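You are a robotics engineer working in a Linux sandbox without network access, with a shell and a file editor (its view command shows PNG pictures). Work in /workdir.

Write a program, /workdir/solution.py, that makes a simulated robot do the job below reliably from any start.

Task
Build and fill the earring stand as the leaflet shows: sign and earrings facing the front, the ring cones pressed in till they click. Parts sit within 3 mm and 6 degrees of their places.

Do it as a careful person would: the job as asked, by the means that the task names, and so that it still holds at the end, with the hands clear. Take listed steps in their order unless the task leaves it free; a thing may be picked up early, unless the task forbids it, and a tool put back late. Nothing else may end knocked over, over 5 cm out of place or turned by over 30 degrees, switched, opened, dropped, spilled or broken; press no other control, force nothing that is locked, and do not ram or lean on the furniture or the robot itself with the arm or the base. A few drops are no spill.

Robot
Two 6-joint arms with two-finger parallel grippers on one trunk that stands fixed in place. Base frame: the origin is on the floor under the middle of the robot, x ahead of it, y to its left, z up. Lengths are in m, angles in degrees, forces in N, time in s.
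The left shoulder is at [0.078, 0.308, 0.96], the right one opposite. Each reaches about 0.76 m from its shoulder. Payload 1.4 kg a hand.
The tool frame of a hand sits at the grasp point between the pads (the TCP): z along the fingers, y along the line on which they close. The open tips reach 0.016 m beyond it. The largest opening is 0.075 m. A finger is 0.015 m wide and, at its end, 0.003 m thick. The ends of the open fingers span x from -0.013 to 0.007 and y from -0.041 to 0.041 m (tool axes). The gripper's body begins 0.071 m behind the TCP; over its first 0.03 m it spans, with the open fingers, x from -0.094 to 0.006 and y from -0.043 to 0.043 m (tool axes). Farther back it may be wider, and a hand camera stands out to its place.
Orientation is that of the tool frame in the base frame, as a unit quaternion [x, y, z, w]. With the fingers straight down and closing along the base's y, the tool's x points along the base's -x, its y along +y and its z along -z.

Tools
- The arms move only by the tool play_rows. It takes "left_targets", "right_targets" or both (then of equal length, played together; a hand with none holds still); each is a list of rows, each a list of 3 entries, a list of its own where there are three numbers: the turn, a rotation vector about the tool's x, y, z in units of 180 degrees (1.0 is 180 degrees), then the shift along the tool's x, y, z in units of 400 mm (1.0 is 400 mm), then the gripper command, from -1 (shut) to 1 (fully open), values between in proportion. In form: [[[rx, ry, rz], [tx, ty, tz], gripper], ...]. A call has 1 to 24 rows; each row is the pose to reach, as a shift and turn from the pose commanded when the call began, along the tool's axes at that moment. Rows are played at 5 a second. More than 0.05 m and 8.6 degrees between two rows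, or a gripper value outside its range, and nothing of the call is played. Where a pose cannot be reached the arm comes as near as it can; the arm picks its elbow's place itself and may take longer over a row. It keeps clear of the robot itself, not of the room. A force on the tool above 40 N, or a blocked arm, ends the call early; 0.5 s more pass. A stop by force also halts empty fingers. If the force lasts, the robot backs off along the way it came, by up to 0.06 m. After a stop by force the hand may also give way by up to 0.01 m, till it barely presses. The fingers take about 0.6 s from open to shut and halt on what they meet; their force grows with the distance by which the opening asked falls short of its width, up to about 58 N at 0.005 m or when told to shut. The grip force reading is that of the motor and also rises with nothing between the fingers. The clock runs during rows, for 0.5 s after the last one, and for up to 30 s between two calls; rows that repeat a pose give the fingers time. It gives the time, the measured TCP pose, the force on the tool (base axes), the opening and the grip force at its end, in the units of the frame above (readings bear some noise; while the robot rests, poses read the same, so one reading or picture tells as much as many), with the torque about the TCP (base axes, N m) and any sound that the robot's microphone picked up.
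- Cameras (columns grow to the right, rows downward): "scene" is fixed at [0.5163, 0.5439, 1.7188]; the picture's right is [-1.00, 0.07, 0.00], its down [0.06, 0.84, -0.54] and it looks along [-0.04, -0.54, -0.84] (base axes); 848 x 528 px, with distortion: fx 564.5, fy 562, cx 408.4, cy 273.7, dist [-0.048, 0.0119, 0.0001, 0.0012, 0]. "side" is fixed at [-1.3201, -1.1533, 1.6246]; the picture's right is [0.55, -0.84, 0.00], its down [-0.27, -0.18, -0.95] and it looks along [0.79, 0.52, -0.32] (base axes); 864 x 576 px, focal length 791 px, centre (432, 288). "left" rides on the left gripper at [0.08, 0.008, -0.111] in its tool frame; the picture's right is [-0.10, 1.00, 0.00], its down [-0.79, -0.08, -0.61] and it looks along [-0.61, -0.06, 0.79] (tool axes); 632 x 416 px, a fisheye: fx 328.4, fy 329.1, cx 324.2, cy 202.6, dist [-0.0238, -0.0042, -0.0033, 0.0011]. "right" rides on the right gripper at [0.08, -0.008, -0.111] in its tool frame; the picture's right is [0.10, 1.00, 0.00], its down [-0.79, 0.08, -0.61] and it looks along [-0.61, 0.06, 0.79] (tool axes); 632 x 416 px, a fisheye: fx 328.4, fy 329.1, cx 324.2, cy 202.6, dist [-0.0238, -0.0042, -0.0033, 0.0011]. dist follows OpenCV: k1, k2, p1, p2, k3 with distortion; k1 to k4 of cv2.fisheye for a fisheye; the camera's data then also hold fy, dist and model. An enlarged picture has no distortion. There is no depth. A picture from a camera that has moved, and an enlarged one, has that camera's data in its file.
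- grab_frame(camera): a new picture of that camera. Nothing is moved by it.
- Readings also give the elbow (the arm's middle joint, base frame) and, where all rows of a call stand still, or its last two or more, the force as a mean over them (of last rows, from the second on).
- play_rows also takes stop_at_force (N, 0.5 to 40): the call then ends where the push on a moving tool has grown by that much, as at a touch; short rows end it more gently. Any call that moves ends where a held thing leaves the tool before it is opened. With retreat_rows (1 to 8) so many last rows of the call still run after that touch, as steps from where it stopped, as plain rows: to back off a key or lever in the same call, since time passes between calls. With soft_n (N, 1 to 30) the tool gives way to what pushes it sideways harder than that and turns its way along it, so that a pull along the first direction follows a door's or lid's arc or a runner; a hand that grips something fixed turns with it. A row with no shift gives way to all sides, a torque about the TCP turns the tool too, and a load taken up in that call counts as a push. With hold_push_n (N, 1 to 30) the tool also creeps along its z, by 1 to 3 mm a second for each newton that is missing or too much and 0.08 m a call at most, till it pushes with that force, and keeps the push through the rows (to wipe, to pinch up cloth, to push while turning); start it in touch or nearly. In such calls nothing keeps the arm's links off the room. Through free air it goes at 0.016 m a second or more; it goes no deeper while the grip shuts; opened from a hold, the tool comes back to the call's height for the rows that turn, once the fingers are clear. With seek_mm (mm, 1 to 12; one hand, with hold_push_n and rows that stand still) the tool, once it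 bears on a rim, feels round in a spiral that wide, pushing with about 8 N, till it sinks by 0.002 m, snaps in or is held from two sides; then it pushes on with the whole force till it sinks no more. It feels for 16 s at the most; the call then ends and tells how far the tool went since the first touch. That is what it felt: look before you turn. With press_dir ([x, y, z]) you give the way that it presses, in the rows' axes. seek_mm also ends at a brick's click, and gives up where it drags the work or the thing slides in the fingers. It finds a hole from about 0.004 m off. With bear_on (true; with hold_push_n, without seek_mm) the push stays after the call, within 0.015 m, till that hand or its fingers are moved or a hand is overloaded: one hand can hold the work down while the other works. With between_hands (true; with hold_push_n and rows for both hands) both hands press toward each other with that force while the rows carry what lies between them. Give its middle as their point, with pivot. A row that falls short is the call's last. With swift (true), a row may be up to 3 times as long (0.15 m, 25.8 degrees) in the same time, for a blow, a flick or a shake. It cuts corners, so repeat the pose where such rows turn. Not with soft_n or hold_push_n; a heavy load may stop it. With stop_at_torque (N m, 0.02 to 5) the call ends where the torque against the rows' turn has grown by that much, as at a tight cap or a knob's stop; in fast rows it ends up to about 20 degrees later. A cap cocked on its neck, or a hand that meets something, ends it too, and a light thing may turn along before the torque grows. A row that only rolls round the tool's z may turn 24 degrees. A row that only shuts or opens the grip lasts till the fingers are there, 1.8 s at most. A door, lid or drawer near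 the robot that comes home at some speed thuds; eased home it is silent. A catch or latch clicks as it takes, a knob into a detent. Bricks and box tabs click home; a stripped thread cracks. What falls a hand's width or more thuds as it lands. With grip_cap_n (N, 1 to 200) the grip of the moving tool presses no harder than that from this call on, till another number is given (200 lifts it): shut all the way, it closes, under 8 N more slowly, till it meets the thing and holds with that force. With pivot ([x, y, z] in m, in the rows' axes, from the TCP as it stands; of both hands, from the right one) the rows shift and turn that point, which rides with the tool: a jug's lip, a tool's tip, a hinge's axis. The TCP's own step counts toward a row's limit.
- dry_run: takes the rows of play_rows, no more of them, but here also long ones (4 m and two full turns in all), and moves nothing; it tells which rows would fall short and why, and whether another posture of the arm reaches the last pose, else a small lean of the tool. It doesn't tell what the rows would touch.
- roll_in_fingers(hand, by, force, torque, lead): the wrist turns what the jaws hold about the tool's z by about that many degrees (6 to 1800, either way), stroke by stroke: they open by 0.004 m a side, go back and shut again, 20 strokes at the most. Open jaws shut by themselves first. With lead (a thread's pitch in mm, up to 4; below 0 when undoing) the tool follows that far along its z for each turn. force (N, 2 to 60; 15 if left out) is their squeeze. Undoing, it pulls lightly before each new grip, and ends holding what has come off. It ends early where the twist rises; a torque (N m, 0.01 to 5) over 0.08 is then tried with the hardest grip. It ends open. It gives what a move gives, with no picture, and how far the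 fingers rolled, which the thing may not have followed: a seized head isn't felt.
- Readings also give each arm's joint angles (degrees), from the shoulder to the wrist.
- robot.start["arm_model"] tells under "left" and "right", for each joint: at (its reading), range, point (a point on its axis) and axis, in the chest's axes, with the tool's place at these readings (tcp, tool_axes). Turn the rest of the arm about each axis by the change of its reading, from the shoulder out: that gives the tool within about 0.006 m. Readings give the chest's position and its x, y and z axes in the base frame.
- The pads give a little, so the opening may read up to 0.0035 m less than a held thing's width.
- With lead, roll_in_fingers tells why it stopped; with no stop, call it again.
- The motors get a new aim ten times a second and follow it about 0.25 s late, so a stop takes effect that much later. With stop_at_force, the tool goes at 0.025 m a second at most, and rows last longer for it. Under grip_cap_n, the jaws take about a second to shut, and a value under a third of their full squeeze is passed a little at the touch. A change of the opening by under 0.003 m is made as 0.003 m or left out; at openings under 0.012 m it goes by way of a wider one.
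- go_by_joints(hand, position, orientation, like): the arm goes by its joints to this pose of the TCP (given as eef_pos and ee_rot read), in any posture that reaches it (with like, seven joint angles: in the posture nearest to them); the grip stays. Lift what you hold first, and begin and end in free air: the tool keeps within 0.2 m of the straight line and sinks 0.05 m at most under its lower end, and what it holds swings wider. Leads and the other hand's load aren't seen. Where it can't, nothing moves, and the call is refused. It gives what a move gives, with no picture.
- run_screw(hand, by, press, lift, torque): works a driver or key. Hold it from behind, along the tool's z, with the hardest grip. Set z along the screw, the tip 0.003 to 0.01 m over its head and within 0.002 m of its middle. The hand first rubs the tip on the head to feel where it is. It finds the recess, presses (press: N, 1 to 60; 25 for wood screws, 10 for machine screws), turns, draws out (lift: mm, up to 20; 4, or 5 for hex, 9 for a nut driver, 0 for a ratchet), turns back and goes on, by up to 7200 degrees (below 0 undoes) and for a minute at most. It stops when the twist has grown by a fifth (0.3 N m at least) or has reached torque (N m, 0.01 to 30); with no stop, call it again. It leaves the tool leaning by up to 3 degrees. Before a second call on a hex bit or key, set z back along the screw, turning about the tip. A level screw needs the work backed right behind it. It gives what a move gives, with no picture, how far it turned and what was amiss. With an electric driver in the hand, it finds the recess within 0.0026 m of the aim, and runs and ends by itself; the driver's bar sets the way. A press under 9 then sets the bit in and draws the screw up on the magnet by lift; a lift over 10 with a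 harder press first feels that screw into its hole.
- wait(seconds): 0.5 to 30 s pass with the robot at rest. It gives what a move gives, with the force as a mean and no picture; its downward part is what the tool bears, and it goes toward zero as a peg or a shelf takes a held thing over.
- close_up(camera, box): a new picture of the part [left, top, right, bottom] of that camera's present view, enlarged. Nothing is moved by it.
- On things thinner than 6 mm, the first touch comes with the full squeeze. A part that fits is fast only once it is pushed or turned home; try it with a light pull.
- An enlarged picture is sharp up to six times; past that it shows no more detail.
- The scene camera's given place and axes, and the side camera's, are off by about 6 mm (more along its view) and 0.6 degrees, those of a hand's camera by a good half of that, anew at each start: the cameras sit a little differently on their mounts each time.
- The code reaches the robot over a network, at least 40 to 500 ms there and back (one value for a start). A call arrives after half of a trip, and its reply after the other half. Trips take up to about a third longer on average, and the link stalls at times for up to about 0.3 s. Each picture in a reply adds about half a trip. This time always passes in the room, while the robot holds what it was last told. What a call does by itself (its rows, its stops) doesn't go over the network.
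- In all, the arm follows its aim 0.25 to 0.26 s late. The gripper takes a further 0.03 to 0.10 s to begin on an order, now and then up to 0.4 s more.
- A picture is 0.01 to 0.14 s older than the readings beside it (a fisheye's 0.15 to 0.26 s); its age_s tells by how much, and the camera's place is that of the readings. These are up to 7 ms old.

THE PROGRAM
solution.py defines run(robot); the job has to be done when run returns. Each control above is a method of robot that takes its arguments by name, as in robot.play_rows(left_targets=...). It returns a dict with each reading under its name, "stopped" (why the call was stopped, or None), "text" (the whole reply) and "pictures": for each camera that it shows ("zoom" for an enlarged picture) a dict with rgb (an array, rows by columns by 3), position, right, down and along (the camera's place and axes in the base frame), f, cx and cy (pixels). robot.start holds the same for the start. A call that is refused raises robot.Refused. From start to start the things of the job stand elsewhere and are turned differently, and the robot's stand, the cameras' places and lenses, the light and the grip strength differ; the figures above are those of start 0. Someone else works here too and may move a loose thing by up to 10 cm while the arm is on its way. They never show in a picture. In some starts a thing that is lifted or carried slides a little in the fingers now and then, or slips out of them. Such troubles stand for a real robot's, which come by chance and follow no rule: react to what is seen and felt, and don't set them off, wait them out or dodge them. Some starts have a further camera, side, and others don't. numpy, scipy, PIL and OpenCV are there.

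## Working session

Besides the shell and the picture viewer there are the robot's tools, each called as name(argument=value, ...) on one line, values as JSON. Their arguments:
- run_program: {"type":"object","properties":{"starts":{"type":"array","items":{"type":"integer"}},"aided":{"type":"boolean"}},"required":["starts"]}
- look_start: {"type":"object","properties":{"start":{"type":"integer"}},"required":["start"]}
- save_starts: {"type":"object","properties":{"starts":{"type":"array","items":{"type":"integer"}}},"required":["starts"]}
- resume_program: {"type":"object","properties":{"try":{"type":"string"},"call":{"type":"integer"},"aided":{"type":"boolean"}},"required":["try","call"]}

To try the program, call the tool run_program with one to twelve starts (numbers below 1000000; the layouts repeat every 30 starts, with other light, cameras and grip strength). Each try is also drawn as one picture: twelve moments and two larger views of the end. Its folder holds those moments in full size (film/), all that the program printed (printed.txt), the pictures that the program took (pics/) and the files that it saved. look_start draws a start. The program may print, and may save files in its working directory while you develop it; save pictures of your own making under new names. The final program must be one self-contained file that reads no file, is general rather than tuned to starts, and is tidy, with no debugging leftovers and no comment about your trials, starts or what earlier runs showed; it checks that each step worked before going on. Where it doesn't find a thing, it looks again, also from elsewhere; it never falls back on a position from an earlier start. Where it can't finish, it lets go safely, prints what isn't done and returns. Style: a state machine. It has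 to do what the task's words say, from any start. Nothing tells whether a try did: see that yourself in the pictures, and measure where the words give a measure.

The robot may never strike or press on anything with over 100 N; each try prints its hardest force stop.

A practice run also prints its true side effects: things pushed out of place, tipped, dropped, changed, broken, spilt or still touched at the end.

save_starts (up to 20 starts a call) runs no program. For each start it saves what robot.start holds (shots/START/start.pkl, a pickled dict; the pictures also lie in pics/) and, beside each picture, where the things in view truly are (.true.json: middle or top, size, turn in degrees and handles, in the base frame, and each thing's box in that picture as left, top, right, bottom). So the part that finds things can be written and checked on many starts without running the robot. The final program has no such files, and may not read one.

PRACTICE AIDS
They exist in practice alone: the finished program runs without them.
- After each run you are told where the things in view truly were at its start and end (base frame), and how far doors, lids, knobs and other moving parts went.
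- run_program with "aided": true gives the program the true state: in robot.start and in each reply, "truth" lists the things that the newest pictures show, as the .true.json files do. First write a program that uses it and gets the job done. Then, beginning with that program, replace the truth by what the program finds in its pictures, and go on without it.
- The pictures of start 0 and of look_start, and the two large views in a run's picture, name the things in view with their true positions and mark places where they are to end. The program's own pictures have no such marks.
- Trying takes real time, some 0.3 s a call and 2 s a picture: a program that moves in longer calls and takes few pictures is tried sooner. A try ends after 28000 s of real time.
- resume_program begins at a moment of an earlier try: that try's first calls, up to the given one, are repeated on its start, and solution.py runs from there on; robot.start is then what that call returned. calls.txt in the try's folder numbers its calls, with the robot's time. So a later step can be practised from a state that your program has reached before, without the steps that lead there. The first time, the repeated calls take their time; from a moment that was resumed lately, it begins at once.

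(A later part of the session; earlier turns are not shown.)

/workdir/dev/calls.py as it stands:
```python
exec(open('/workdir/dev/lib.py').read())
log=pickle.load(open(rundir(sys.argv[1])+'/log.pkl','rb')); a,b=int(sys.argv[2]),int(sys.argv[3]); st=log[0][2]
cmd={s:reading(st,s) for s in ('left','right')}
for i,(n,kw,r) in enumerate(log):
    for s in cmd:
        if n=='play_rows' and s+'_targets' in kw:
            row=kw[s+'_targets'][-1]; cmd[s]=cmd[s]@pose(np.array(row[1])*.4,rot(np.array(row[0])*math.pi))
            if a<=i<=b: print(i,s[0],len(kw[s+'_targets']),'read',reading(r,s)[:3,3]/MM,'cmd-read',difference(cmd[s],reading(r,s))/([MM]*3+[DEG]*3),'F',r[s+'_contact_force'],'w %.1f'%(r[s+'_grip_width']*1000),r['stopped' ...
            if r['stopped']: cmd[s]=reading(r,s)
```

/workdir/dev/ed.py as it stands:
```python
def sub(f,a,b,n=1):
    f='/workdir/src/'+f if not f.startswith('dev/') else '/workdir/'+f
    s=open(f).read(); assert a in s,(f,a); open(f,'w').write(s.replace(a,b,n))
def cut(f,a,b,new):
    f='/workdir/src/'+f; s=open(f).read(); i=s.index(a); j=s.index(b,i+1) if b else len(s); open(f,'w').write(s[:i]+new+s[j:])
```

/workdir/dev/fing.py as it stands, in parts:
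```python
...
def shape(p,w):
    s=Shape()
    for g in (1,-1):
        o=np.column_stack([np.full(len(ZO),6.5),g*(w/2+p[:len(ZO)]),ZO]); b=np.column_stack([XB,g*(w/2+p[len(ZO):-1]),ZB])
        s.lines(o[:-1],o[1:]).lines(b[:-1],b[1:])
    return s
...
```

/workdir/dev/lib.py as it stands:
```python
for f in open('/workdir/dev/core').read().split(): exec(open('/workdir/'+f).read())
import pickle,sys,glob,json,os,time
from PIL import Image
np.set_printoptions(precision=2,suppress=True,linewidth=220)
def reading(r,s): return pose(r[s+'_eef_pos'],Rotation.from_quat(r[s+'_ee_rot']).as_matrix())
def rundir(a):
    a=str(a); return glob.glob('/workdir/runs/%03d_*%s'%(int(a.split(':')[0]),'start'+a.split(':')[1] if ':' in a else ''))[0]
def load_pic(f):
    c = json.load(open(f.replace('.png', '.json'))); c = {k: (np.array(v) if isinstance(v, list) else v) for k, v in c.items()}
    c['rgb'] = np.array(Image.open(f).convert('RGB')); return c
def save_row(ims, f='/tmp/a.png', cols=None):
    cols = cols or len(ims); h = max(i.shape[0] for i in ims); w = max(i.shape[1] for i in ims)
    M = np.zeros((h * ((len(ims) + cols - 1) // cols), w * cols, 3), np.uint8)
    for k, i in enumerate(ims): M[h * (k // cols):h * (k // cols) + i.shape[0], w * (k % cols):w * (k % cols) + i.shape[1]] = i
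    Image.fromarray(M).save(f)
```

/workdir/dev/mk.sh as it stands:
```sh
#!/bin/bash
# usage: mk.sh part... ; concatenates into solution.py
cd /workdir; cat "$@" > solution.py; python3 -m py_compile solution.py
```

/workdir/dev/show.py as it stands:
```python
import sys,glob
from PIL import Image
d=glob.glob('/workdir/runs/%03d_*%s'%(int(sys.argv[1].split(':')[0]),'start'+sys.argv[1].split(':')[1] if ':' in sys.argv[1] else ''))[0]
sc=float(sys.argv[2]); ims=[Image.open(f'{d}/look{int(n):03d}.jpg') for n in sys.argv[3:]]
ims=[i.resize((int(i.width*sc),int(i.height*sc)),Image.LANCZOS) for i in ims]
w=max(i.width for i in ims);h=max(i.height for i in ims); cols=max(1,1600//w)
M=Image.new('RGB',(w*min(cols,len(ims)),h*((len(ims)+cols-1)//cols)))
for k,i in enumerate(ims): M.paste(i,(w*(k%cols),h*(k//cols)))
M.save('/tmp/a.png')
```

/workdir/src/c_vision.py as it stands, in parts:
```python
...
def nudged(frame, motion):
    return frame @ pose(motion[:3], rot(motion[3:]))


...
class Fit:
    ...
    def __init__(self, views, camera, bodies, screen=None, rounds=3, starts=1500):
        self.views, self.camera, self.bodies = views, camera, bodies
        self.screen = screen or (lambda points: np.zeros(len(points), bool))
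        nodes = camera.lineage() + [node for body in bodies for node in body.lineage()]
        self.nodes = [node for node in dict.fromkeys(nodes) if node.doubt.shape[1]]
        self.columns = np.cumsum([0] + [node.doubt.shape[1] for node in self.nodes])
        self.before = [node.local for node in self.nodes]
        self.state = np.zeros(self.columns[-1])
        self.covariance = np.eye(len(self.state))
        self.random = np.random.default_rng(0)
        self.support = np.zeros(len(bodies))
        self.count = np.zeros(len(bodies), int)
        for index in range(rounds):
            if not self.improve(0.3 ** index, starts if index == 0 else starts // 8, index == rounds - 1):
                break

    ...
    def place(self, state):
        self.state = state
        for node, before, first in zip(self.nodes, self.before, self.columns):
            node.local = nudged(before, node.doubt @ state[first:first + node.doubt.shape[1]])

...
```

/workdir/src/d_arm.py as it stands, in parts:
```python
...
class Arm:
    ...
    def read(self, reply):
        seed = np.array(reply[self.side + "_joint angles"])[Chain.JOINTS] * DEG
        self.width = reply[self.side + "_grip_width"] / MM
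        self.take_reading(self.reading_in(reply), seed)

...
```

```bash
cd /workdir; grep -v ' look' runs/017_start4/log.txt | cut -c1-120
```

```text
[15] ===== cheek right [64.  0. 36.] [ 0.85  0.   -0.53]
[39]    hover 0 [ 0.84  5.62 16.18] [ 0.72 -0.1   0.09]
[42]    hover 1 [-3.33 -0.27  3.71] [ 2.47  2.18 -1.06]
[45]    hover 2 [ 2.5  -5.66 -0.73] [-2.05  1.48 -2.35]
[48]    hover 3 [-2.07 -0.07 -2.3 ] [ 0.09  1.01 -0.1 ]
[51]    hover 4 [-2.15  0.04 -2.22] [0.45 0.96 3.18]
[52]    near 0 [-2.67 -4.33 12.51] [-6.1   4.05  0.09]
[53]    touch 0 [-3.34 -4.09 11.59] [-5.89  4.09 -0.05]
[54]    slid 0 [-2.9  21.93 13.01] [-2.32  3.75  2.67]
[55]    level 0 [ 1.39 19.28 12.53] [2.79 3.04 2.53]
[56]    slid 0 [ 8.4   1.9  12.41] [ 1.22  2.26 -0.39]
[57]    level 0 [ 9.56  3.03 14.91] [ 1.17 -1.92 -0.29]
[58]    down 0 [10.87  2.61 13.31] [ 1.1  -2.44 -0.45]
[61]    pressed 0 [13.9   1.96 16.84] [-1.48 -1.85 -5.6 ]
[66]    hover 0 [ 7.61 -0.56  9.59] [-0.71 -0.47 -0.21]
[69]    hover 1 [ 1.25 -0.75  4.49] [ 0.79  0.09 -0.29]
[72]    hover 2 [ 0.94  0.18 -0.19] [-0.13 -0.39  0.14]
[73]    near 0 [-1.51  3.09 15.4 ] [5.88 3.64 0.2 ]
[74]    touch 0 [-1.8   3.49 14.72] [6.09 3.91 0.57]
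[75]    slid 0 [-6.44 -3.27  7.69] [5.46 4.94 0.35]
[76]    level 0 [-5.48 -2.17  7.59] [0.19 4.92 0.28]
[77]    slid 0 [ 0.46 -1.58  5.77] [-0.07  4.34  0.25]
[78]    level 0 [ 0.52 -1.08  3.49] [0.17 0.78 0.34]
[79]    down 0 [ 0.34 -1.05  2.03] [-0.15 -0.11  0.16]
[82]    pressed 0 [-1.92  1.4   3.32] [-0.13  0.47 -0.91]
[82] 
[87]    final 0 [-6.53 -1.5   4.92] [-0.25 -0.52  0.88]
[87] ===== cheek left [64.  0. 36.] [ 0.67  0.   -0.74]
[109]    hover 0 [-1.38  1.23 12.24] [-0.21  1.08 -2.05]
[112]    hover 1 [-0.99 -4.63 -0.57] [-0.67 -0.2   0.02]
[115]    hover 2 [0.02 3.18 1.2 ] [1.   0.17 0.41]
[118]    hover 3 [ 0.79 -1.54 -1.68] [-1.56  0.05 -0.28]
[121]    hover 4 [-2.03  1.47  0.73] [ 2.17  0.5  -0.11]
[122]    near 0 [-0.02 -2.43 16.12] [-6.11  3.7   0.19]
[123]    touch 0 [-1.05 -3.58 15.71] [-6.32  3.6   0.1 ]
[124]    slid 0 [-6.09  3.22  8.53] [-5.61  4.81  0.27]
[125]    level 0 [-6.72  2.74  8.08] [-0.77  4.86  0.34]
[126]    slid 0 [0.03 2.75 6.03] [0.01 4.09 0.47]
[127]    level 0 [-0.48  1.38  3.47] [0.3  0.64 0.24]
[128]    down 0 [-1.26  0.9   2.82] [0.07 0.14 0.15]
[131]    pressed 0 [ 2.03 -0.46  1.53] [-2.27 -0.76 -0.08]
[136]    hover 0 [ 1.22  3.35 14.91] [0.98 0.53 0.87]
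[139]    hover 1 [-3.21 -3.66  1.08] [ 0.3  -0.25 -0.52]
[142]    hover 2 [5.78 3.66 2.02] [ 0.08 -0.33  0.05]
[145]    hover 3 [-5.04 -3.98  0.76] [-0.11 -0.99  0.56]
[148]    hover 4 [ 6.37  6.07 -0.26] [ 0.14  1.19 -0.61]
[149]    near 0 [ 0.52  4.98 15.72] [6.07 3.44 0.17]
[150]    touch 0 [ 0.41  4.09 14.93] [5.82 3.55 0.19]
[151]    slid 0 [-2.72 -1.81 12.53] [ 5.48  3.96 -0.16]
[152]    level 0 [-3.49 -0.52  9.06] [ 0.14  4.01 -0.28]
[153]    slid 0 [5.45 5.   6.12] [0.05 3.13 0.82]
[154]    level 0 [6.33 3.72 4.46] [-0.31 -0.91  0.94]
[155]    down 0 [4.93 2.14 3.73] [-0.34 -1.07  0.7 ]
[158]    pressed 0 [ 1.28 -0.03  1.36] [ 0.18 -1.3   0.89]
[158] 
[163]    final 0 [-7.03 -2.48 -0.48] [ 0.13 -1.04 -0.42]
[163] ===== rail right [ 0.  0. 21.] [ 0.    0.5  -0.87]
[186]    hover 0 [1.77 7.5  6.8 ] [-4.34  4.45 -9.77]
[189] Traceback (most recent call last):
  File "solution.py", line 1146, in run
    try: experiment(robot)
         ~~~~~~~~~~^^^^^^^
  File "solution.py", line 1169, in experiment
    for rail,(x,z) in zip(rails,STEPS[::-1]): do(rail,lambda: span(x,z-STEP_NOTCH-RAIL_NOTCH),sup,2)
                                              ~~^^^^^^^^^^^^^^^^^^^^^^^^^^^^^^^^^^^^^^^^^^^^^^^^^^^^
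  File "solution.py", line 1159, in do
    job.insert(arm,seat,sup,(-1)**t)
    ~~~~~~~~~~^^^^^^^^^^^^^^^^^^^^^^
  File "solution.py", line 1073, in insert
    self.look_at_load(arm, apply(seat(), fit.point), 0.4, supports)
    ~~~~~~~~~~~~~~~~~^^^^^^^^^^^^^^^^^^^^^^^^^^^^^^^^^^^^^^^^^^^^^^
    raise Trouble(f"the {part.name} is not seen in the hand")
<run_path>.Trouble: the rail is not seen in the hand
```

```bash
cd /workdir; grep ' look' runs/017_start4/log.txt | head -24; python3 dev/show.py 17 0.62 1 5 9 10 11 12
```

```text
[5]      look001 r 0.75/761 cam 6.1 2.5  0.3s
[7]      look002 r 0.76/652 cam 4.0 0.1  0.2s
[13]      look003 l 0.73/777 cam 5.3 3.8  0.2s
[15]      look004 l 0.72/805 cam 1.8 0.5  0.2s
[21]      look005 r 0.66/934 cam 8.0 0.9 cheek 0.67/339 moved 2.5 0.7 0.8s
[24]      look006 r 0.64/952 cam 3.8 0.2 cheek 0.61/347 moved 5.4 2.5 0.8s
[27]      look007 r 0.65/947 cam 3.7 0.3 cheek 0.67/335 moved 6.7 4.2 0.7s
[30]      look008 r 0.63/927 cam 0.4 0.1 cheek 0.60/356 moved 6.7 6.5 0.8s
[36]      look009 r 0.61/881 cam 2.4 0.2 cheek 0.48/261 moved 21.3 6.6 1.3s
[39]      look010 r 0.56/696 cam 4.2 0.4 cheek 0.35/339 moved 4.5 0.9 base 0.78/179 moved 0.9 0.6 1.2s
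[42]      look011 r 0.53/783 cam 1.0 0.2 cheek 0.30/334 moved 7.9 3.7 base 0.66/237 moved 2.0 1.0 1.3s
[45]      look012 r 0.62/636 cam 0.5 0.1 cheek 0.45/213 moved 3.5 3.6 base 0.69/217 moved 1.3 0.4 1.2s
[48]      look013 r 0.61/617 cam 0.6 0.2 cheek 0.47/215 moved 2.0 1.3 base 0.67/196 moved 0.3 0.4 1.1s
[51]      look014 r 0.60/615 cam 0.9 0.2 cheek 0.46/216 moved 5.7 2.5 base 0.67/197 moved 0.8 2.0 1.1s
[61]      look015 r 0.62/652 cam 3.0 0.6 cheek 0.49/268 moved 6.6 4.6 base 0.72/204 moved 1.6 1.8 1.2s
[66]      look016 r 0.67/695 cam 2.8 0.5 cheek 0.60/268 moved 8.9 1.1 base 0.73/215 moved 1.2 0.4 1.1s
[69]      look017 r 0.69/683 cam 0.5 0.1 cheek 0.64/242 moved 1.2 0.8 base 0.73/214 moved 0.6 0.1 0.6s
[72]      look018 r 0.68/678 cam 1.1 0.2 cheek 0.63/243 moved 1.2 0.4 base 0.73/210 moved 1.0 0.5 0.7s
[82]      look019 r 0.66/612 cam 1.4 0.1 cheek 0.62/186 moved 3.6 1.1 base 0.67/221 moved 1.9 0.8 0.7s
[87]      look020 r 0.61/685 cam 1.8 0.4 cheek 0.55/363 moved 6.7 2.0 base 0.64/175 moved 1.8 0.8 0.7s
[91]      look021 l 0.70/827 cam 7.5 1.1 cheek 0.72/320 moved 1.2 1.0 0.8s
[94]      look022 l 0.67/851 cam 1.5 0.7 cheek 0.66/332 moved 2.8 1.6 0.7s
[97]      look023 l 0.68/845 cam 0.6 0.2 cheek 0.67/325 moved 5.6 2.9 0.8s
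[100]      look024 l 0.70/837 cam 0.8 0.3 cheek 0.73/328 moved 11.5 4.7 0.7s
```

View /tmp/a.png

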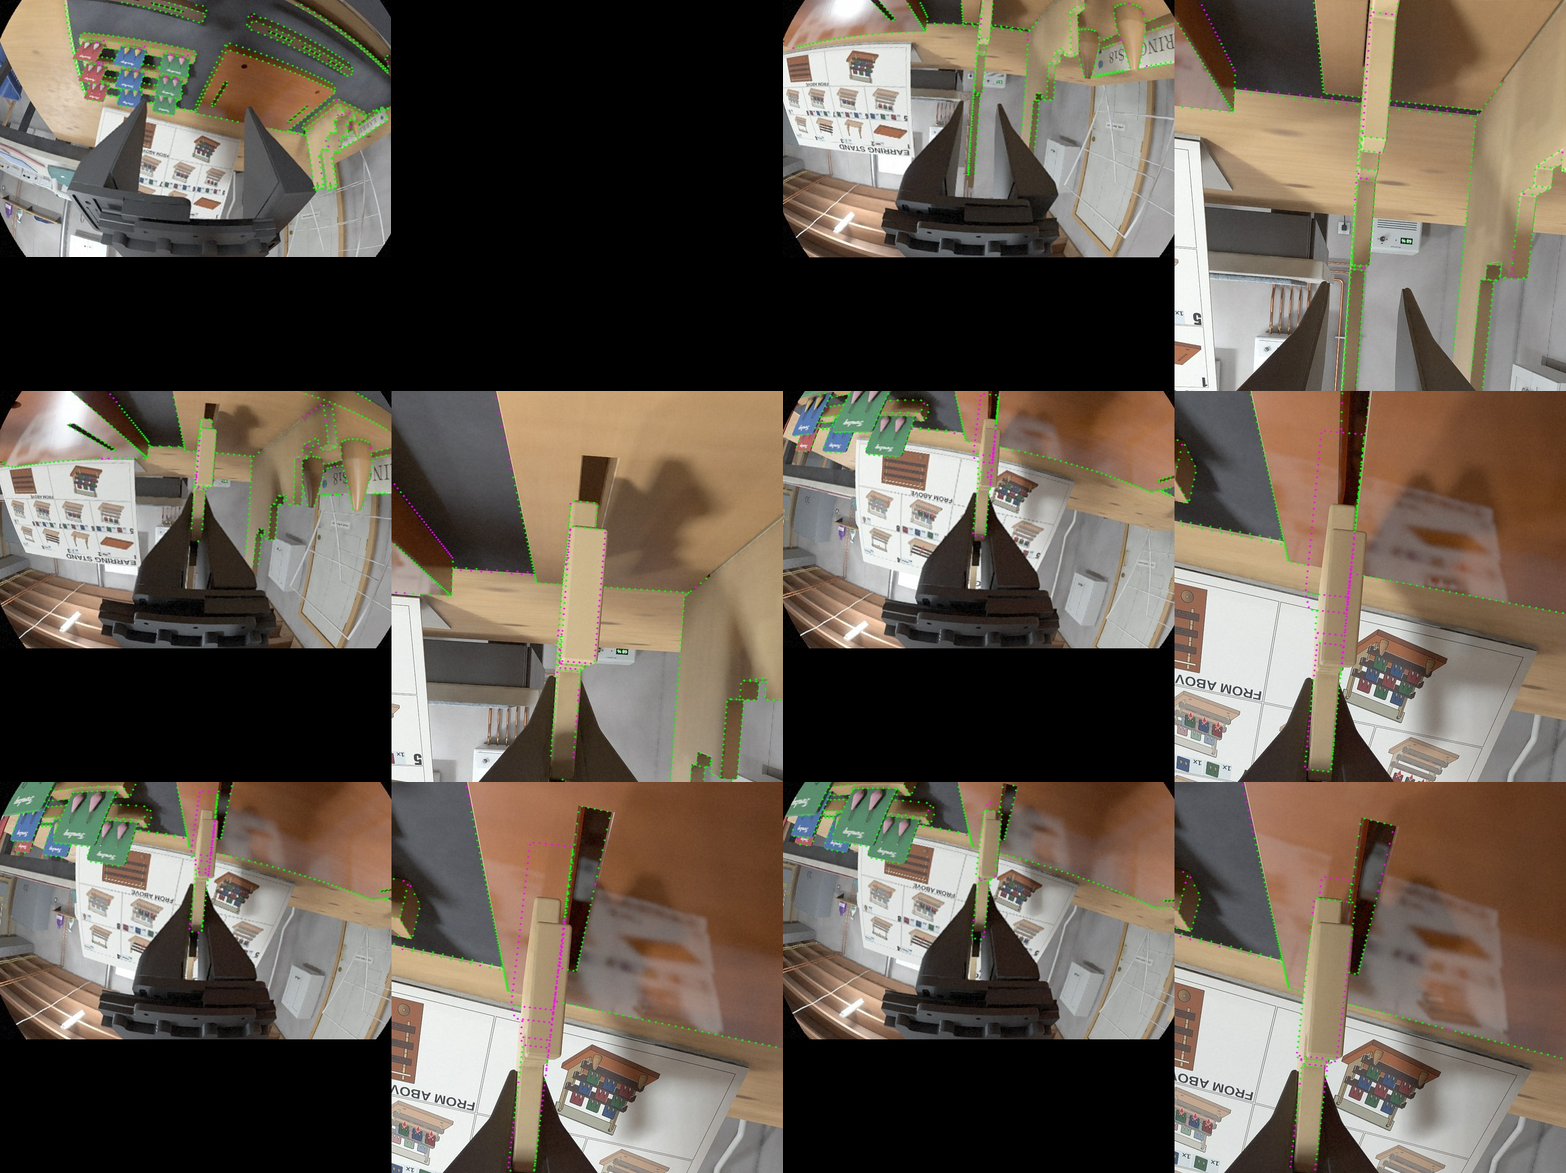

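```bash
cd /workdir; python3 - <<'E'
exec(open('/workdir/dev/ed.py').read())
sub('c_vision.py','''        self.before = [node.local for node in self.nodes]
''','''        self.before = [(node.local, node.doubt) for node in self.nodes]
''')
sub('c_vision.py','''        for node, before, first in zip(self.nodes, self.before, self.columns):
            node.local = nudged(before, node.doubt @ state[first:first + node.doubt.shape[1]])''','''        for node, (local, doubt), first in zip(self.nodes, self.before, self.columns):
            node.local = nudged(local, doubt @ state[first:first + doubt.shape[1]])''')
E
dev/mk.sh $(cat dev/core) src/dev.py dev/e10.py
```

```text
(no output)
```

run_program(starts=[4], aided=true)

```text
start 4: the program ran to its end; ended at 766 s after 342 calls; force stops 0; side effects: stand sign is still touched; picture: runs/018_start4/film.png
truly, at the start (base frame, m): stepped cheek middle [0.438, 0.14, 0.843], turned -90.0 degrees; stepped cheek middle [0.438, 0.195, 0.843], turned -90.0 degrees; slotted card rail middle [0.225, 0.243, 0.763], turned 74.0 degrees; slotted card rail middle [0.275, -0.05, 0.763], turned -90.0 degrees; slotted card rail middle [0.279, -0.337, 0.763], turned 85.0 degrees; earring sign middle [0.425, 0.305, 0.777], turned 0.0 degrees; red earring card middle [0.372, -0.389, 0.783], turned -90.0 degrees; blue earring card middle [0.372, -0.317, 0.783], turned -90.0 degrees; green earring card middle [0.372, -0.245, 0.783], turned -90.0 degrees; green earring card middle [0.427, -0.245, 0.783], turned -90.0 degrees; red earring card middle [0.427, -0.389, 0.783], turned -90.0 degrees; blue earring card middle [0.427, -0.317, 0.783], turned -90.0 degrees; blue earring card middle [0.482,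 -0.317, 0.783], turned -90.0 degrees; green earring card middle [0.482, -0.245, 0.783], turned -90.0 degrees; red earring card middle [0.482, -0.389, 0.783], turned -90.0 degrees; ring cone middle [0.405, 0.25, 0.787], turned -90.0 degrees
truly, at the end (base frame, m): stepped cheek middle [0.449, -0.148, 0.847], turned -90.0 degrees; stepped cheek middle [0.449, 0.048, 0.847], turned -90.0 degrees; slotted card rail middle [0.396, -0.049, 0.794], turned 90.0 degrees; slotted card rail middle [0.472, -0.05, 0.85], turned -90.0 degrees; slotted card rail middle [0.434, -0.05, 0.822], turned -90.0 degrees; earring sign middle [0.482, -0.036, 0.954], turned -87.0 degrees; red earring card middle [0.372, -0.389, 0.783], turned -90.0 degrees; blue earring card middle [0.372, -0.317, 0.783], turned -90.0 degrees; green earring card middle [0.372, -0.245, 0.783], turned -90.0 degrees; green earring card middle [0.427, -0.245, 0.783], turned -90.0 degrees; red earring card middle [0.427, -0.389, 0.783], turned -90.0 degrees; blue earring card middle [0.427, -0.317, 0.783], turned -90.0 degrees; blue earring card middle [0.482, -0.317, 0.783], turned -90.0 degrees; green earring card middle [0.482, -0.245, 0.783], turned -90.0 degrees; red earring card middle [0.482, -0.389, 0.783], turned -90.0 degrees; ring cone middle [0.405, 0.25, 0.787], turned -90.0 degrees
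riment
    do(b.sign,lambda: span(FORK[0],FORK[1]-FORK_DEPTH-SIGN_NOTCH),sup,2)
    ~~^^^^^^^^^^^^^^^^^^^^^^^^^^^^^^^^^^^^^^^^^^^^^^^^^^^^^^^^^^^^^^^^^^
  File "solution.py", line 1159, in do
    job.insert(arm,seat,sup,(-1)**t)
    ~~~~~~~~~~^^^^^^^^^^^^^^^^^^^^^^
  File "solution.py", line 1072, in insert
    arm.land(aimed)
    ~~~~~~~~^^^^^^^
  File "solution.py", line 755, in land
    above = self.drive(raised(tool, height))
  File "solution.py", line 720, in drive
    raise Trouble(f"a pose is out of the {self.side} arm's reach")
<run_path>.Trouble: a pose is out of the left arm's reach
```

```bash
cd /workdir; grep -v ' look' runs/018_start4/log.txt | cut -c1-120 | sed 's/  */ /g' | awk '/=====/{n++} n>=1' | grep -v 'near\|down' 
```

```text
[15] ===== cheek right [64. 0. 36.] [ 0.85 0. -0.53]
[36] hover 0 [-1.8 1.35 12.66] [-0.09 0.99 0.18]
[39] hover 1 [-2.4 -4.51 -1.53] [-0.4 0.35 -0.43]
[42] hover 2 [-0.64 -0.95 -1.16] [-0.25 -0.13 0.15]
[44] touch 0 [-6.18 -0.66 8.37] [-5.57 4.9 0.73]
[45] slid 0 [-7.8 4.5 8.16] [-5.28 5.04 0.89]
[46] level 0 [-4.34 2.7 6.82] [-0.55 4.4 0.65]
[47] slid 0 [ 2.9 -1.23 7.17] [ 0.11 3.48 -0.31]
[48] level 0 [1.59 0.44 2.73] [0.51 0.3 0.19]
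[52] pressed 0 [ 1.98 -0.03 2.56] [-0.02 0.34 -0.22]
[57] hover 0 [-2.56 0.78 9.82] [-0.83 0.5 0.34]
[60] hover 1 [ 2.64 -0.71 4.43] [ 0.62 -0.38 -0.59]
[63] hover 2 [0.58 0.87 1.75] [ 0.03 -0.07 0.06]
[65] touch 0 [-1.05 3.97 15.03] [6.31 3.52 0.23]
[66] slid 0 [-7.43 -2.84 7.45] [ 5.79 5.04 -0.18]
[67] level 0 [-6.18 -2.26 7.31] [ 0.37 4.58 -0.24]
[68] slid 0 [ 4.13 -1.11 10.69] [ 0.46 3.09 -0.23]
[69] level 0 [3.49 0.18 5. ] [ 0.88 -0.03 -0.14]
[73] pressed 0 [ 1.97 -0.81 2.57] [ 0.64 -0.14 -0.06]
[73] 
[78] final 0 [-1.83 -0.5 3.54] [-0.26 2.43 -0.02]
[78] ===== cheek left [64. 0. 36.] [ 0.67 0. -0.74]
[97] hover 0 [-0.92 4.56 12.33] [ 0.14 0.77 -0.82]
[100] hover 1 [-2.48 -2.49 0.8 ] [ 0.02 -0.45 0.23]
[103] hover 2 [ 0.57 -0.12 0.78] [-0.05 0.01 0.34]
[105] touch 0 [-2.27 -3.59 14.16] [-6.33 3.74 -0.2 ]
[106] slid 0 [-4.44 2.41 9.4 ] [-5.99 4.45 0.19]
[107] level 0 [-5.89 1.84 6.31] [-1. 5.11 0.21]
[108] slid 0 [0.97 1.75 4.42] [-0.37 4.25 0.42]
[109] level 0 [0.61 0.71 1.84] [-0.5 0.31 0.13]
[113] pressed 0 [1.25 0.19 1.65] [-0.17 -0.47 0.16]
[118] hover 0 [ 0.51 2.7 11.32] [-0.71 0.48 -0.18]
[121] hover 1 [-0.19 -3.73 3.98] [ 0.3 -0.26 -0.23]
[124] hover 2 [-0.4 0.06 0.38] [-0.1 -0.25 -0.13]
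[126] touch 0 [-7.48 0.55 7.17] [ 5.52 5.24 -0.33]
[127] slid 0 [-9.16 -4.09 6.94] [ 5.08 5.72 -0.72]
[128] level 0 [-7.93 -2.7 6.89] [ 0.59 5.18 -0.57]
[129] slid 0 [1.06 0.85 5.23] [-0.17 4.08 0.33]
[130] level 0 [1.61 0.46 3.31] [-0.2 0.45 0.27]
[134] pressed 0 [ 1.03 -0.29 1.69] [ 0.19 -0.17 0.28]
[134] 
[139] final 0 [-0.25 -0.62 1.64] [0.22 0.36 0.21]
[139] ===== rail right [ 0. 0. 21.] [ 0. 0.5 -0.87]
[159] hover 0 [-0.65 3.2 15.11] [-1.28 -0.11 -0.55]
[162] hover 1 [ 1.24 -3.58 -2.13] [ 0.62 0.32 -0.12]
[165] hover 2 [0.43 0.19 1.49] [-0.08 -0.07 -0.09]
[167] touch 0 [-3.13 -4.02 9.69] [-0.1 3.58 0.18]
[168] slid 0 [ 4. -5.11 6.24] [-0.28 2.94 0.1 ]
[169] level 0 [ 0.89 -6.32 4.58] [-0.06 0.2 -0.12]
[170] slid 0 [-1.04 6.14 6.01] [ 1.02 -0.48 0.69]
[171] level 0 [-0.53 3.84 4.52] [ 0.77 -0.53 0.59]
[175] pressed 0 [ 0.41 -1.25 4.96] [ 0.02 -0.3 0.05]
[180] hover 0 [ 1.37 -0.68 13.93] [ 0.09 -0.29 0.41]
[183] hover 1 [-0.07 -0.13 2.63] [-0.02 0.03 -0.54]
[185] touch 0 [-4.4 4.22 9.39] [0.2 4.06 0.35]
[186] slid 0 [5.84 0.4 7.7 ] [-0.42 2.57 0.05]
[187] level 0 [0.4 0.33 5.72] [-0.15 0.1 -0.24]
[188] slid 0 [ 0.54 -5.87 4.73] [-0.44 0.2 -0.54]
[189] level 0 [ 0.54 -1.18 3.17] [ 0.59 0.05 -0.1 ]
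[193] pressed 0 [0.59 2.15 2.96] [ 1.34 0.04 -0.05]
[193] 
[198] final 0 [0.57 0.86 3.42] [ 1.16 -0.13 -0.05]
[198] ===== rail right [ 0. 0. 21.] [ 0. 0.34 -0.94]
[220] hover 0 [ 3.86 -2.59 15.7 ] [ 0.25 -0.92 -0.67]
[223] hover 1 [-1.69 2.6 0.29] [-0.15 0.33 0.25]
[226] hover 2 [-0.13 -0.44 -0.98] [ 0.19 0.21 -0.09]
[228] touch 0 [-2.98 -2.83 6.59] [0. 3.73 0.09]
[229] slid 0 [ 0.32 -5.05 5.9 ] [-0.58 3.7 -0.15]
[230] level 0 [ 0.33 -5.58 5.38] [-0.34 -0.17 -0.35]
[231] slid 0 [-1.57 2.18 5.33] [ 0.06 -0.21 0.22]
[232] level 0 [-1.67 2.31 4.83] [-0.12 -0.19 0.15]
[236] pressed 0 [ 0.63 -1.07 3.11] [-0.95 -1.07 0.33]
[241] hover 0 [-0.8 -0.38 14.72] [ 0.23 -0.89 0.07]
[244] hover 1 [ 1.38 -0.15 2.33] [ 0.15 0.22 -0.23]
[247] hover 2 [-0.78 -0.7 -0.21] [-0.33 0.27 -0.13]
[249] touch 0 [-3.14 0.74 10.1 ] [-0.32 3.73 0.06]
[250] slid 0 [ 1.11 -0.3 5.02] [-0.63 3.77 -0.09]
[251] level 0 [0.16 2.46 2.57] [0.54 0.29 0.01]
[252] slid 0 [ 0.17 -4.66 2.83] [-0.02 0.11 -0.25]
[253] level 0 [-0.1 -2.84 2.3 ] [ 0.32 0.09 -0.19]
[257] pressed 0 [0.51 1.13 1.56] [0.62 0.44 0.12]
[257] 
[262] final 0 [-0.22 0.43 2.3 ] [ 0.4 0.17 -0.04]
[262] ===== rail left [ 0. 20. 21.] [ 0. -0.34 -0.94]
[283] hover 0 [-2.5 1.48 15.18] [1.1 1.13 0.88]
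[286] hover 1 [ 1.07 -3.02 3.19] [-0.55 -0.47 -1.22]
[289] hover 2 [ 1.1 -0.39 -1.89] [ 0.22 -0.16 0.16]
[291] touch 0 [-3.81 -2.01 9.58] [0. 4.21 0.1 ]
[292] slid 0 [2.63 2. 4.94] [ 0.79 3.26 -0.57]
[293] level 0 [1.88 1.34 4.47] [ 0.62 -0.08 -0.69]
[294] slid 0 [1.22 4.54 4.52] [ 1. -0.67 -0.7 ]
[295] level 0 [0.98 3.28 4.05] [ 0.58 -0.73 -0.61]
[299] pressed 0 [1.89 0.99 4.32] [ 1.18 -1.1 -0.64]
[304] hover 0 [-0.98 1.15 15.5 ] [ 0.77 -0.43 -0.02]
[307] hover 1 [ 0.41 0.97 -0.03] [-0.24 0.09 -0.12]
[309] touch 0 [-2.62 4.7 4.94] [0.54 4.09 0.21]
[310] slid 0 [1.45 6.08 4.93] [0.74 4.1 0.46]
[311] level 0 [1.23 5.42 5.03] [0.67 0.41 0.23]
[312] slid 0 [-0.68 -2.77 6.63] [-0.33 0.01 -0.2 ]
[313] level 0 [-0.16 -1.51 6.2 ] [-0.17 0.03 -0.04]
[317] pressed 0 [0.34 1.45 4.89] [0.28 0.41 0.16]
[317] 
[322] final 0 [0.04 1.04 0.85] [ 0.72 -0.18 0.29]
[322] ===== sign left [ 0. 30. 36.] [ 0. -0.77 -0.64]
[342] hover 0 [-25.12 14.93 -9.59] [3.74 6.53 3.1 ]
[342] Traceback (most recent call last):
 File "solution.py", line 1146, in run
 try: experiment(robot)
 ~~~~~~~~~~^^^^^^^
 File "solution.py", line 1170, in experiment
 do(b.sign,lambda: span(FORK[0],FORK[1]-FORK_DEPTH-SIGN_NOTCH),sup,2)
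 ~~^^^^^^^^^^^^^^^^^^^^^^^^^^^^^^^^^^^^^^^^^^^^^^^^^^^^^^^^^^^^^^^^^^
 File "solution.py", line 1159, in do
 job.insert(arm,seat,sup,(-1)**t)
 ~~~~~~~~~~^^^^^^^^^^^^^^^^^^^^^^
 File "solution.py", line 1072, in insert
 arm.land(aimed)
 ~~~~~~~~^^^^^^^
 File "solution.py", line 755, in land
 above = self.drive(raised(tool, height))
 File "solution.py", line 720, in drive
 raise Trouble(f"a pose is out of the {self.side} arm's reach")
<run_path>.Trouble: a pose is out of the left arm's reach
```

```bash
cd /workdir; cat > /tmp/t.py <<'E'
exec(open('/workdir/dev/lib.py').read())
log=pickle.load(open(rundir(18)+'/log.pkl','rb'))
for i in (51,52,73,78,113,134,139,175,193,198,236,257,262,299,317,322):
    r=log[i][2]; print(i,log[i][0],[(t['name'][-5:],t['centre'],t['yaw']) for t in r.get('truth',[]) if 'card' not in t['name'][-5:] and t['centre'][1]<.1 and t['centre'][0]>.35])
print(log[52][2]['truth'][0])
E
python3 /tmp/t.py
```

```text
51 grab_frame [('cheek', [0.45, -0.148, 0.849], -90.0)]
52 close_up [('cheek', [0.45, -0.148, 0.849], -90.0)]
73 close_up [('cheek', [0.45, -0.15, 0.849], -90.0)]
78 close_up [('cheek', [0.448, -0.148, 0.847], -90.0)]
113 close_up [('cheek', [0.448, -0.148, 0.847], -90.0), ('cheek', [0.449, 0.049, 0.848], -90.0)]
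134 close_up [('cheek', [0.448, -0.148, 0.847], -90.0), ('cheek', [0.45, 0.048, 0.848], -90.0)]
139 close_up [('cheek', [0.448, -0.148, 0.847], -90.0), ('cheek', [0.449, 0.048, 0.847], -90.0)]
175 close_up [('cheek', [0.449, -0.143, 0.847], -90.0), ('cheek', [0.448, 0.048, 0.847], -90.0), (' rail', [0.472, -0.049, 0.855], -90.0)]
193 close_up [('cheek', [0.449, -0.145, 0.848], -90.0), ('cheek', [0.449, 0.047, 0.847], -90.0), (' rail', [0.472, -0.047, 0.853], -90.0)]
198 close_up [('cheek', [0.449, -0.145, 0.848], -90.0), ('cheek', [0.449, 0.047, 0.847], -90.0), (' rail', [0.472, -0.047, 0.853], -90.0)]
236 close_up [('cheek', [0.449, -0.142, 0.847], -90.0), ('cheek', [0.449, 0.05, 0.848], -90.0), (' rail', [0.472, -0.045, 0.853], -90.0), (' rail', [0.434, -0.051, 0.827], -90.0)]
257 close_up [('cheek', [0.449, -0.147, 0.848], -90.0), ('cheek', [0.449, 0.045, 0.848], -90.0), (' rail', [0.472, -0.05, 0.853], -90.0), (' rail', [0.434, -0.05, 0.825], -90.0)]
262 close_up [('cheek', [0.449, -0.148, 0.847], -90.0), ('cheek', [0.449, 0.044, 0.848], -90.0), (' rail', [0.472, -0.05, 0.853], -90.0), (' rail', [0.434, -0.05, 0.825], -90.0)]
299 close_up [('cheek', [0.449, -0.147, 0.848], -90.0), ('cheek', [0.449, 0.048, 0.847], -90.0), (' rail', [0.397, -0.049, 0.798], 89.0), (' rail', [0.472, -0.049, 0.85], -90.0), (' rail', [0.434, -0.049, 0.822], -90.0)]
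317 close_up [('cheek', [0.449, -0.149, 0.848], -90.0), ('cheek', [0.449, 0.046, 0.848], -90.0), (' rail', [0.396, -0.049, 0.799], 90.0), (' rail', [0.472, -0.052, 0.85], -90.0), (' rail', [0.434, -0.051, 0.822], -90.0)]
322 close_up [('cheek', [0.449, -0.148, 0.847], -90.0), ('cheek', [0.449, 0.048, 0.847], -90.0), (' rail', [0.396, -0.049, 0.794], 90.0), (' rail', [0.472, -0.05, 0.85], -90.0), (' rail', [0.434, -0.05, 0.822], -90.0)]
{'name': 'stepped cheek', 'centre': [0.45, -0.148, 0.849], 'size': [0.006, 0.14, 0.179], 'yaw': -90.0, 'tilt': 1, 'foot_top_z': [0.758, 0.94]}
```

```bash
cd /workdir; python3 dev/calls.py 18 40 52 | cut -c1-200;  python3 dev/calls.py 18 163 175 | cut -c1-200; sed -n '/^\[4[3-9]\]/p;/^\[5[0-2]\]/p' runs/018_start4/log.txt | cut -c1-150
```

```text
40 r 18 read [ 440.2 -142.4  834.9] cmd-read [ 2.7   0.53  1.51  0.35 -0.55 -0.13] F [0.3, 0.0, -0.7] w 5.3  
43 r 8 read [ 442.1 -141.3  830.1] cmd-read [ 1.34  0.38 -0.17  0.22 -0.14 -0.32] F [-0.7, 0.2, 0.1] w 5.3  
44 r 4 read [ 438.7 -140.   824.8] cmd-read [-7.03 -5.49 -7.98 -1.56  2.01 -0.23] F [-0.4, 0.8, 2.0] w 5.3  
45 r 13 read [ 437.2 -135.2  824.7] cmd-read [-1.65 18.78  0.    3.28  0.56  3.16] F [0.0, -2.6, 2.5] w 5.3  
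46 r 8 read [ 440.1 -141.   823.6] cmd-read [-7.46  5.27 -8.79  1.63  2.1   1.49] F [-1.3, -0.7, 4.9] w 5.3  
47 r 13 read [ 446.5 -144.8  823.6] cmd-read [ 7.33  0.56  6.88  0.63 -1.48 -0.63] F [-2.4, -0.4, 0.3] w 5.3  
48 r 8 read [ 442.2 -143.8  817.6] cmd-read [-2.55 -2.59 -4.13 -0.92  0.55 -0.44] F [0.2, 0.5, 1.3] w 5.3  
49 r 6 read [ 441.8 -143.5  815.8] cmd-read [-11.15  -4.95 -15.55  -1.83   3.34   0.39] F [0.0, -0.3, 3.6] w 5.3  
50 r 7 read [ 441.2 -143.5  814.4] cmd-read [-24.46 -11.45 -30.34  -3.59   7.34   0.85] F [-1.6, -0.5, 6.4] w 5.3  
163 r 18 read [470.1 -52.2 882.7] cmd-read [ 0.85  0.53  0.05  0.54 -0.15  0.29] F [-0.1, 0.6, 0.2] w 15.1  
166 r 8 read [470.3 -52.7 875. ] cmd-read [ 0.44  0.44 -1.    0.45  0.16  0.08] F [-0.5, 0.8, 1.3] w 15.1  
167 r 4 read [470.2 -53.3 874.2] cmd-read [-2.95 -2.75 -8.22 -0.68  1.3  -0.03] F [-1.4, 0.5, 1.6] w 15.1  
168 r 13 read [477.2 -54.3 870.9] cmd-read [16.19 -1.02  0.96  0.21 -3.52 -0.05] F [-3.0, -0.1, 0.8] w 15.1  
169 r 8 read [472.5 -55.4 869.4] cmd-read [ 5.99 -0.6  -6.   -0.42 -1.76  0.13] F [-0.1, 1.3, 3.7] w 15.1  
170 r 13 read [470.2 -43.3 871. ] cmd-read [-2.64  7.34 -4.96  1.57  0.71  1.1 ] F [1.4, -1.3, 2.9] w 15.1  
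171 r 8 read [470.7 -45.5 869.5] cmd-read [-3.46  0.8  -9.54  0.11  1.23  0.34] F [1.1, 1.1, 3.7] w 15.1  
172 r 6 read [471.4 -47.8 868.7] cmd-read [ -4.67  -5.69 -13.68  -1.38   1.9   -0.27] F [0.0, 0.3, 5.6] w 15.1  
173 r 7 read [471.3 -47.9 868.2] cmd-read [ -9.6  -10.01 -22.85  -2.71   3.1   -0.23] F [-0.2, 0.6, 8.0] w 15.1  
[43]    near 0 [-1.52 -2.58 14.49] [-5.93  3.62  0.15]
[44]    touch 0 [-6.18 -0.66  8.37] [-5.57  4.9   0.73]
[45]    slid 0 [-7.8   4.5   8.16] [-5.28  5.04  0.89]
[46]    level 0 [-4.34  2.7   6.82] [-0.55  4.4   0.65]
[47]    slid 0 [ 2.9  -1.23  7.17] [ 0.11  3.48 -0.31]
[48]    level 0 [1.59 0.44 2.73] [0.51 0.3  0.19]
[49]    down 0 [1.55 0.42 1.14] [ 0.35 -0.12 -0.02]
[52]      look012 r 0.65/646 cam 2.6 0.5 cheek 0.59/197 moved 1.4 1.0 base 0.66/221 moved 0.2 0.3 0.7s
[52]    pressed 0 [ 1.98 -0.03  2.56] [-0.02  0.34 -0.22]
```

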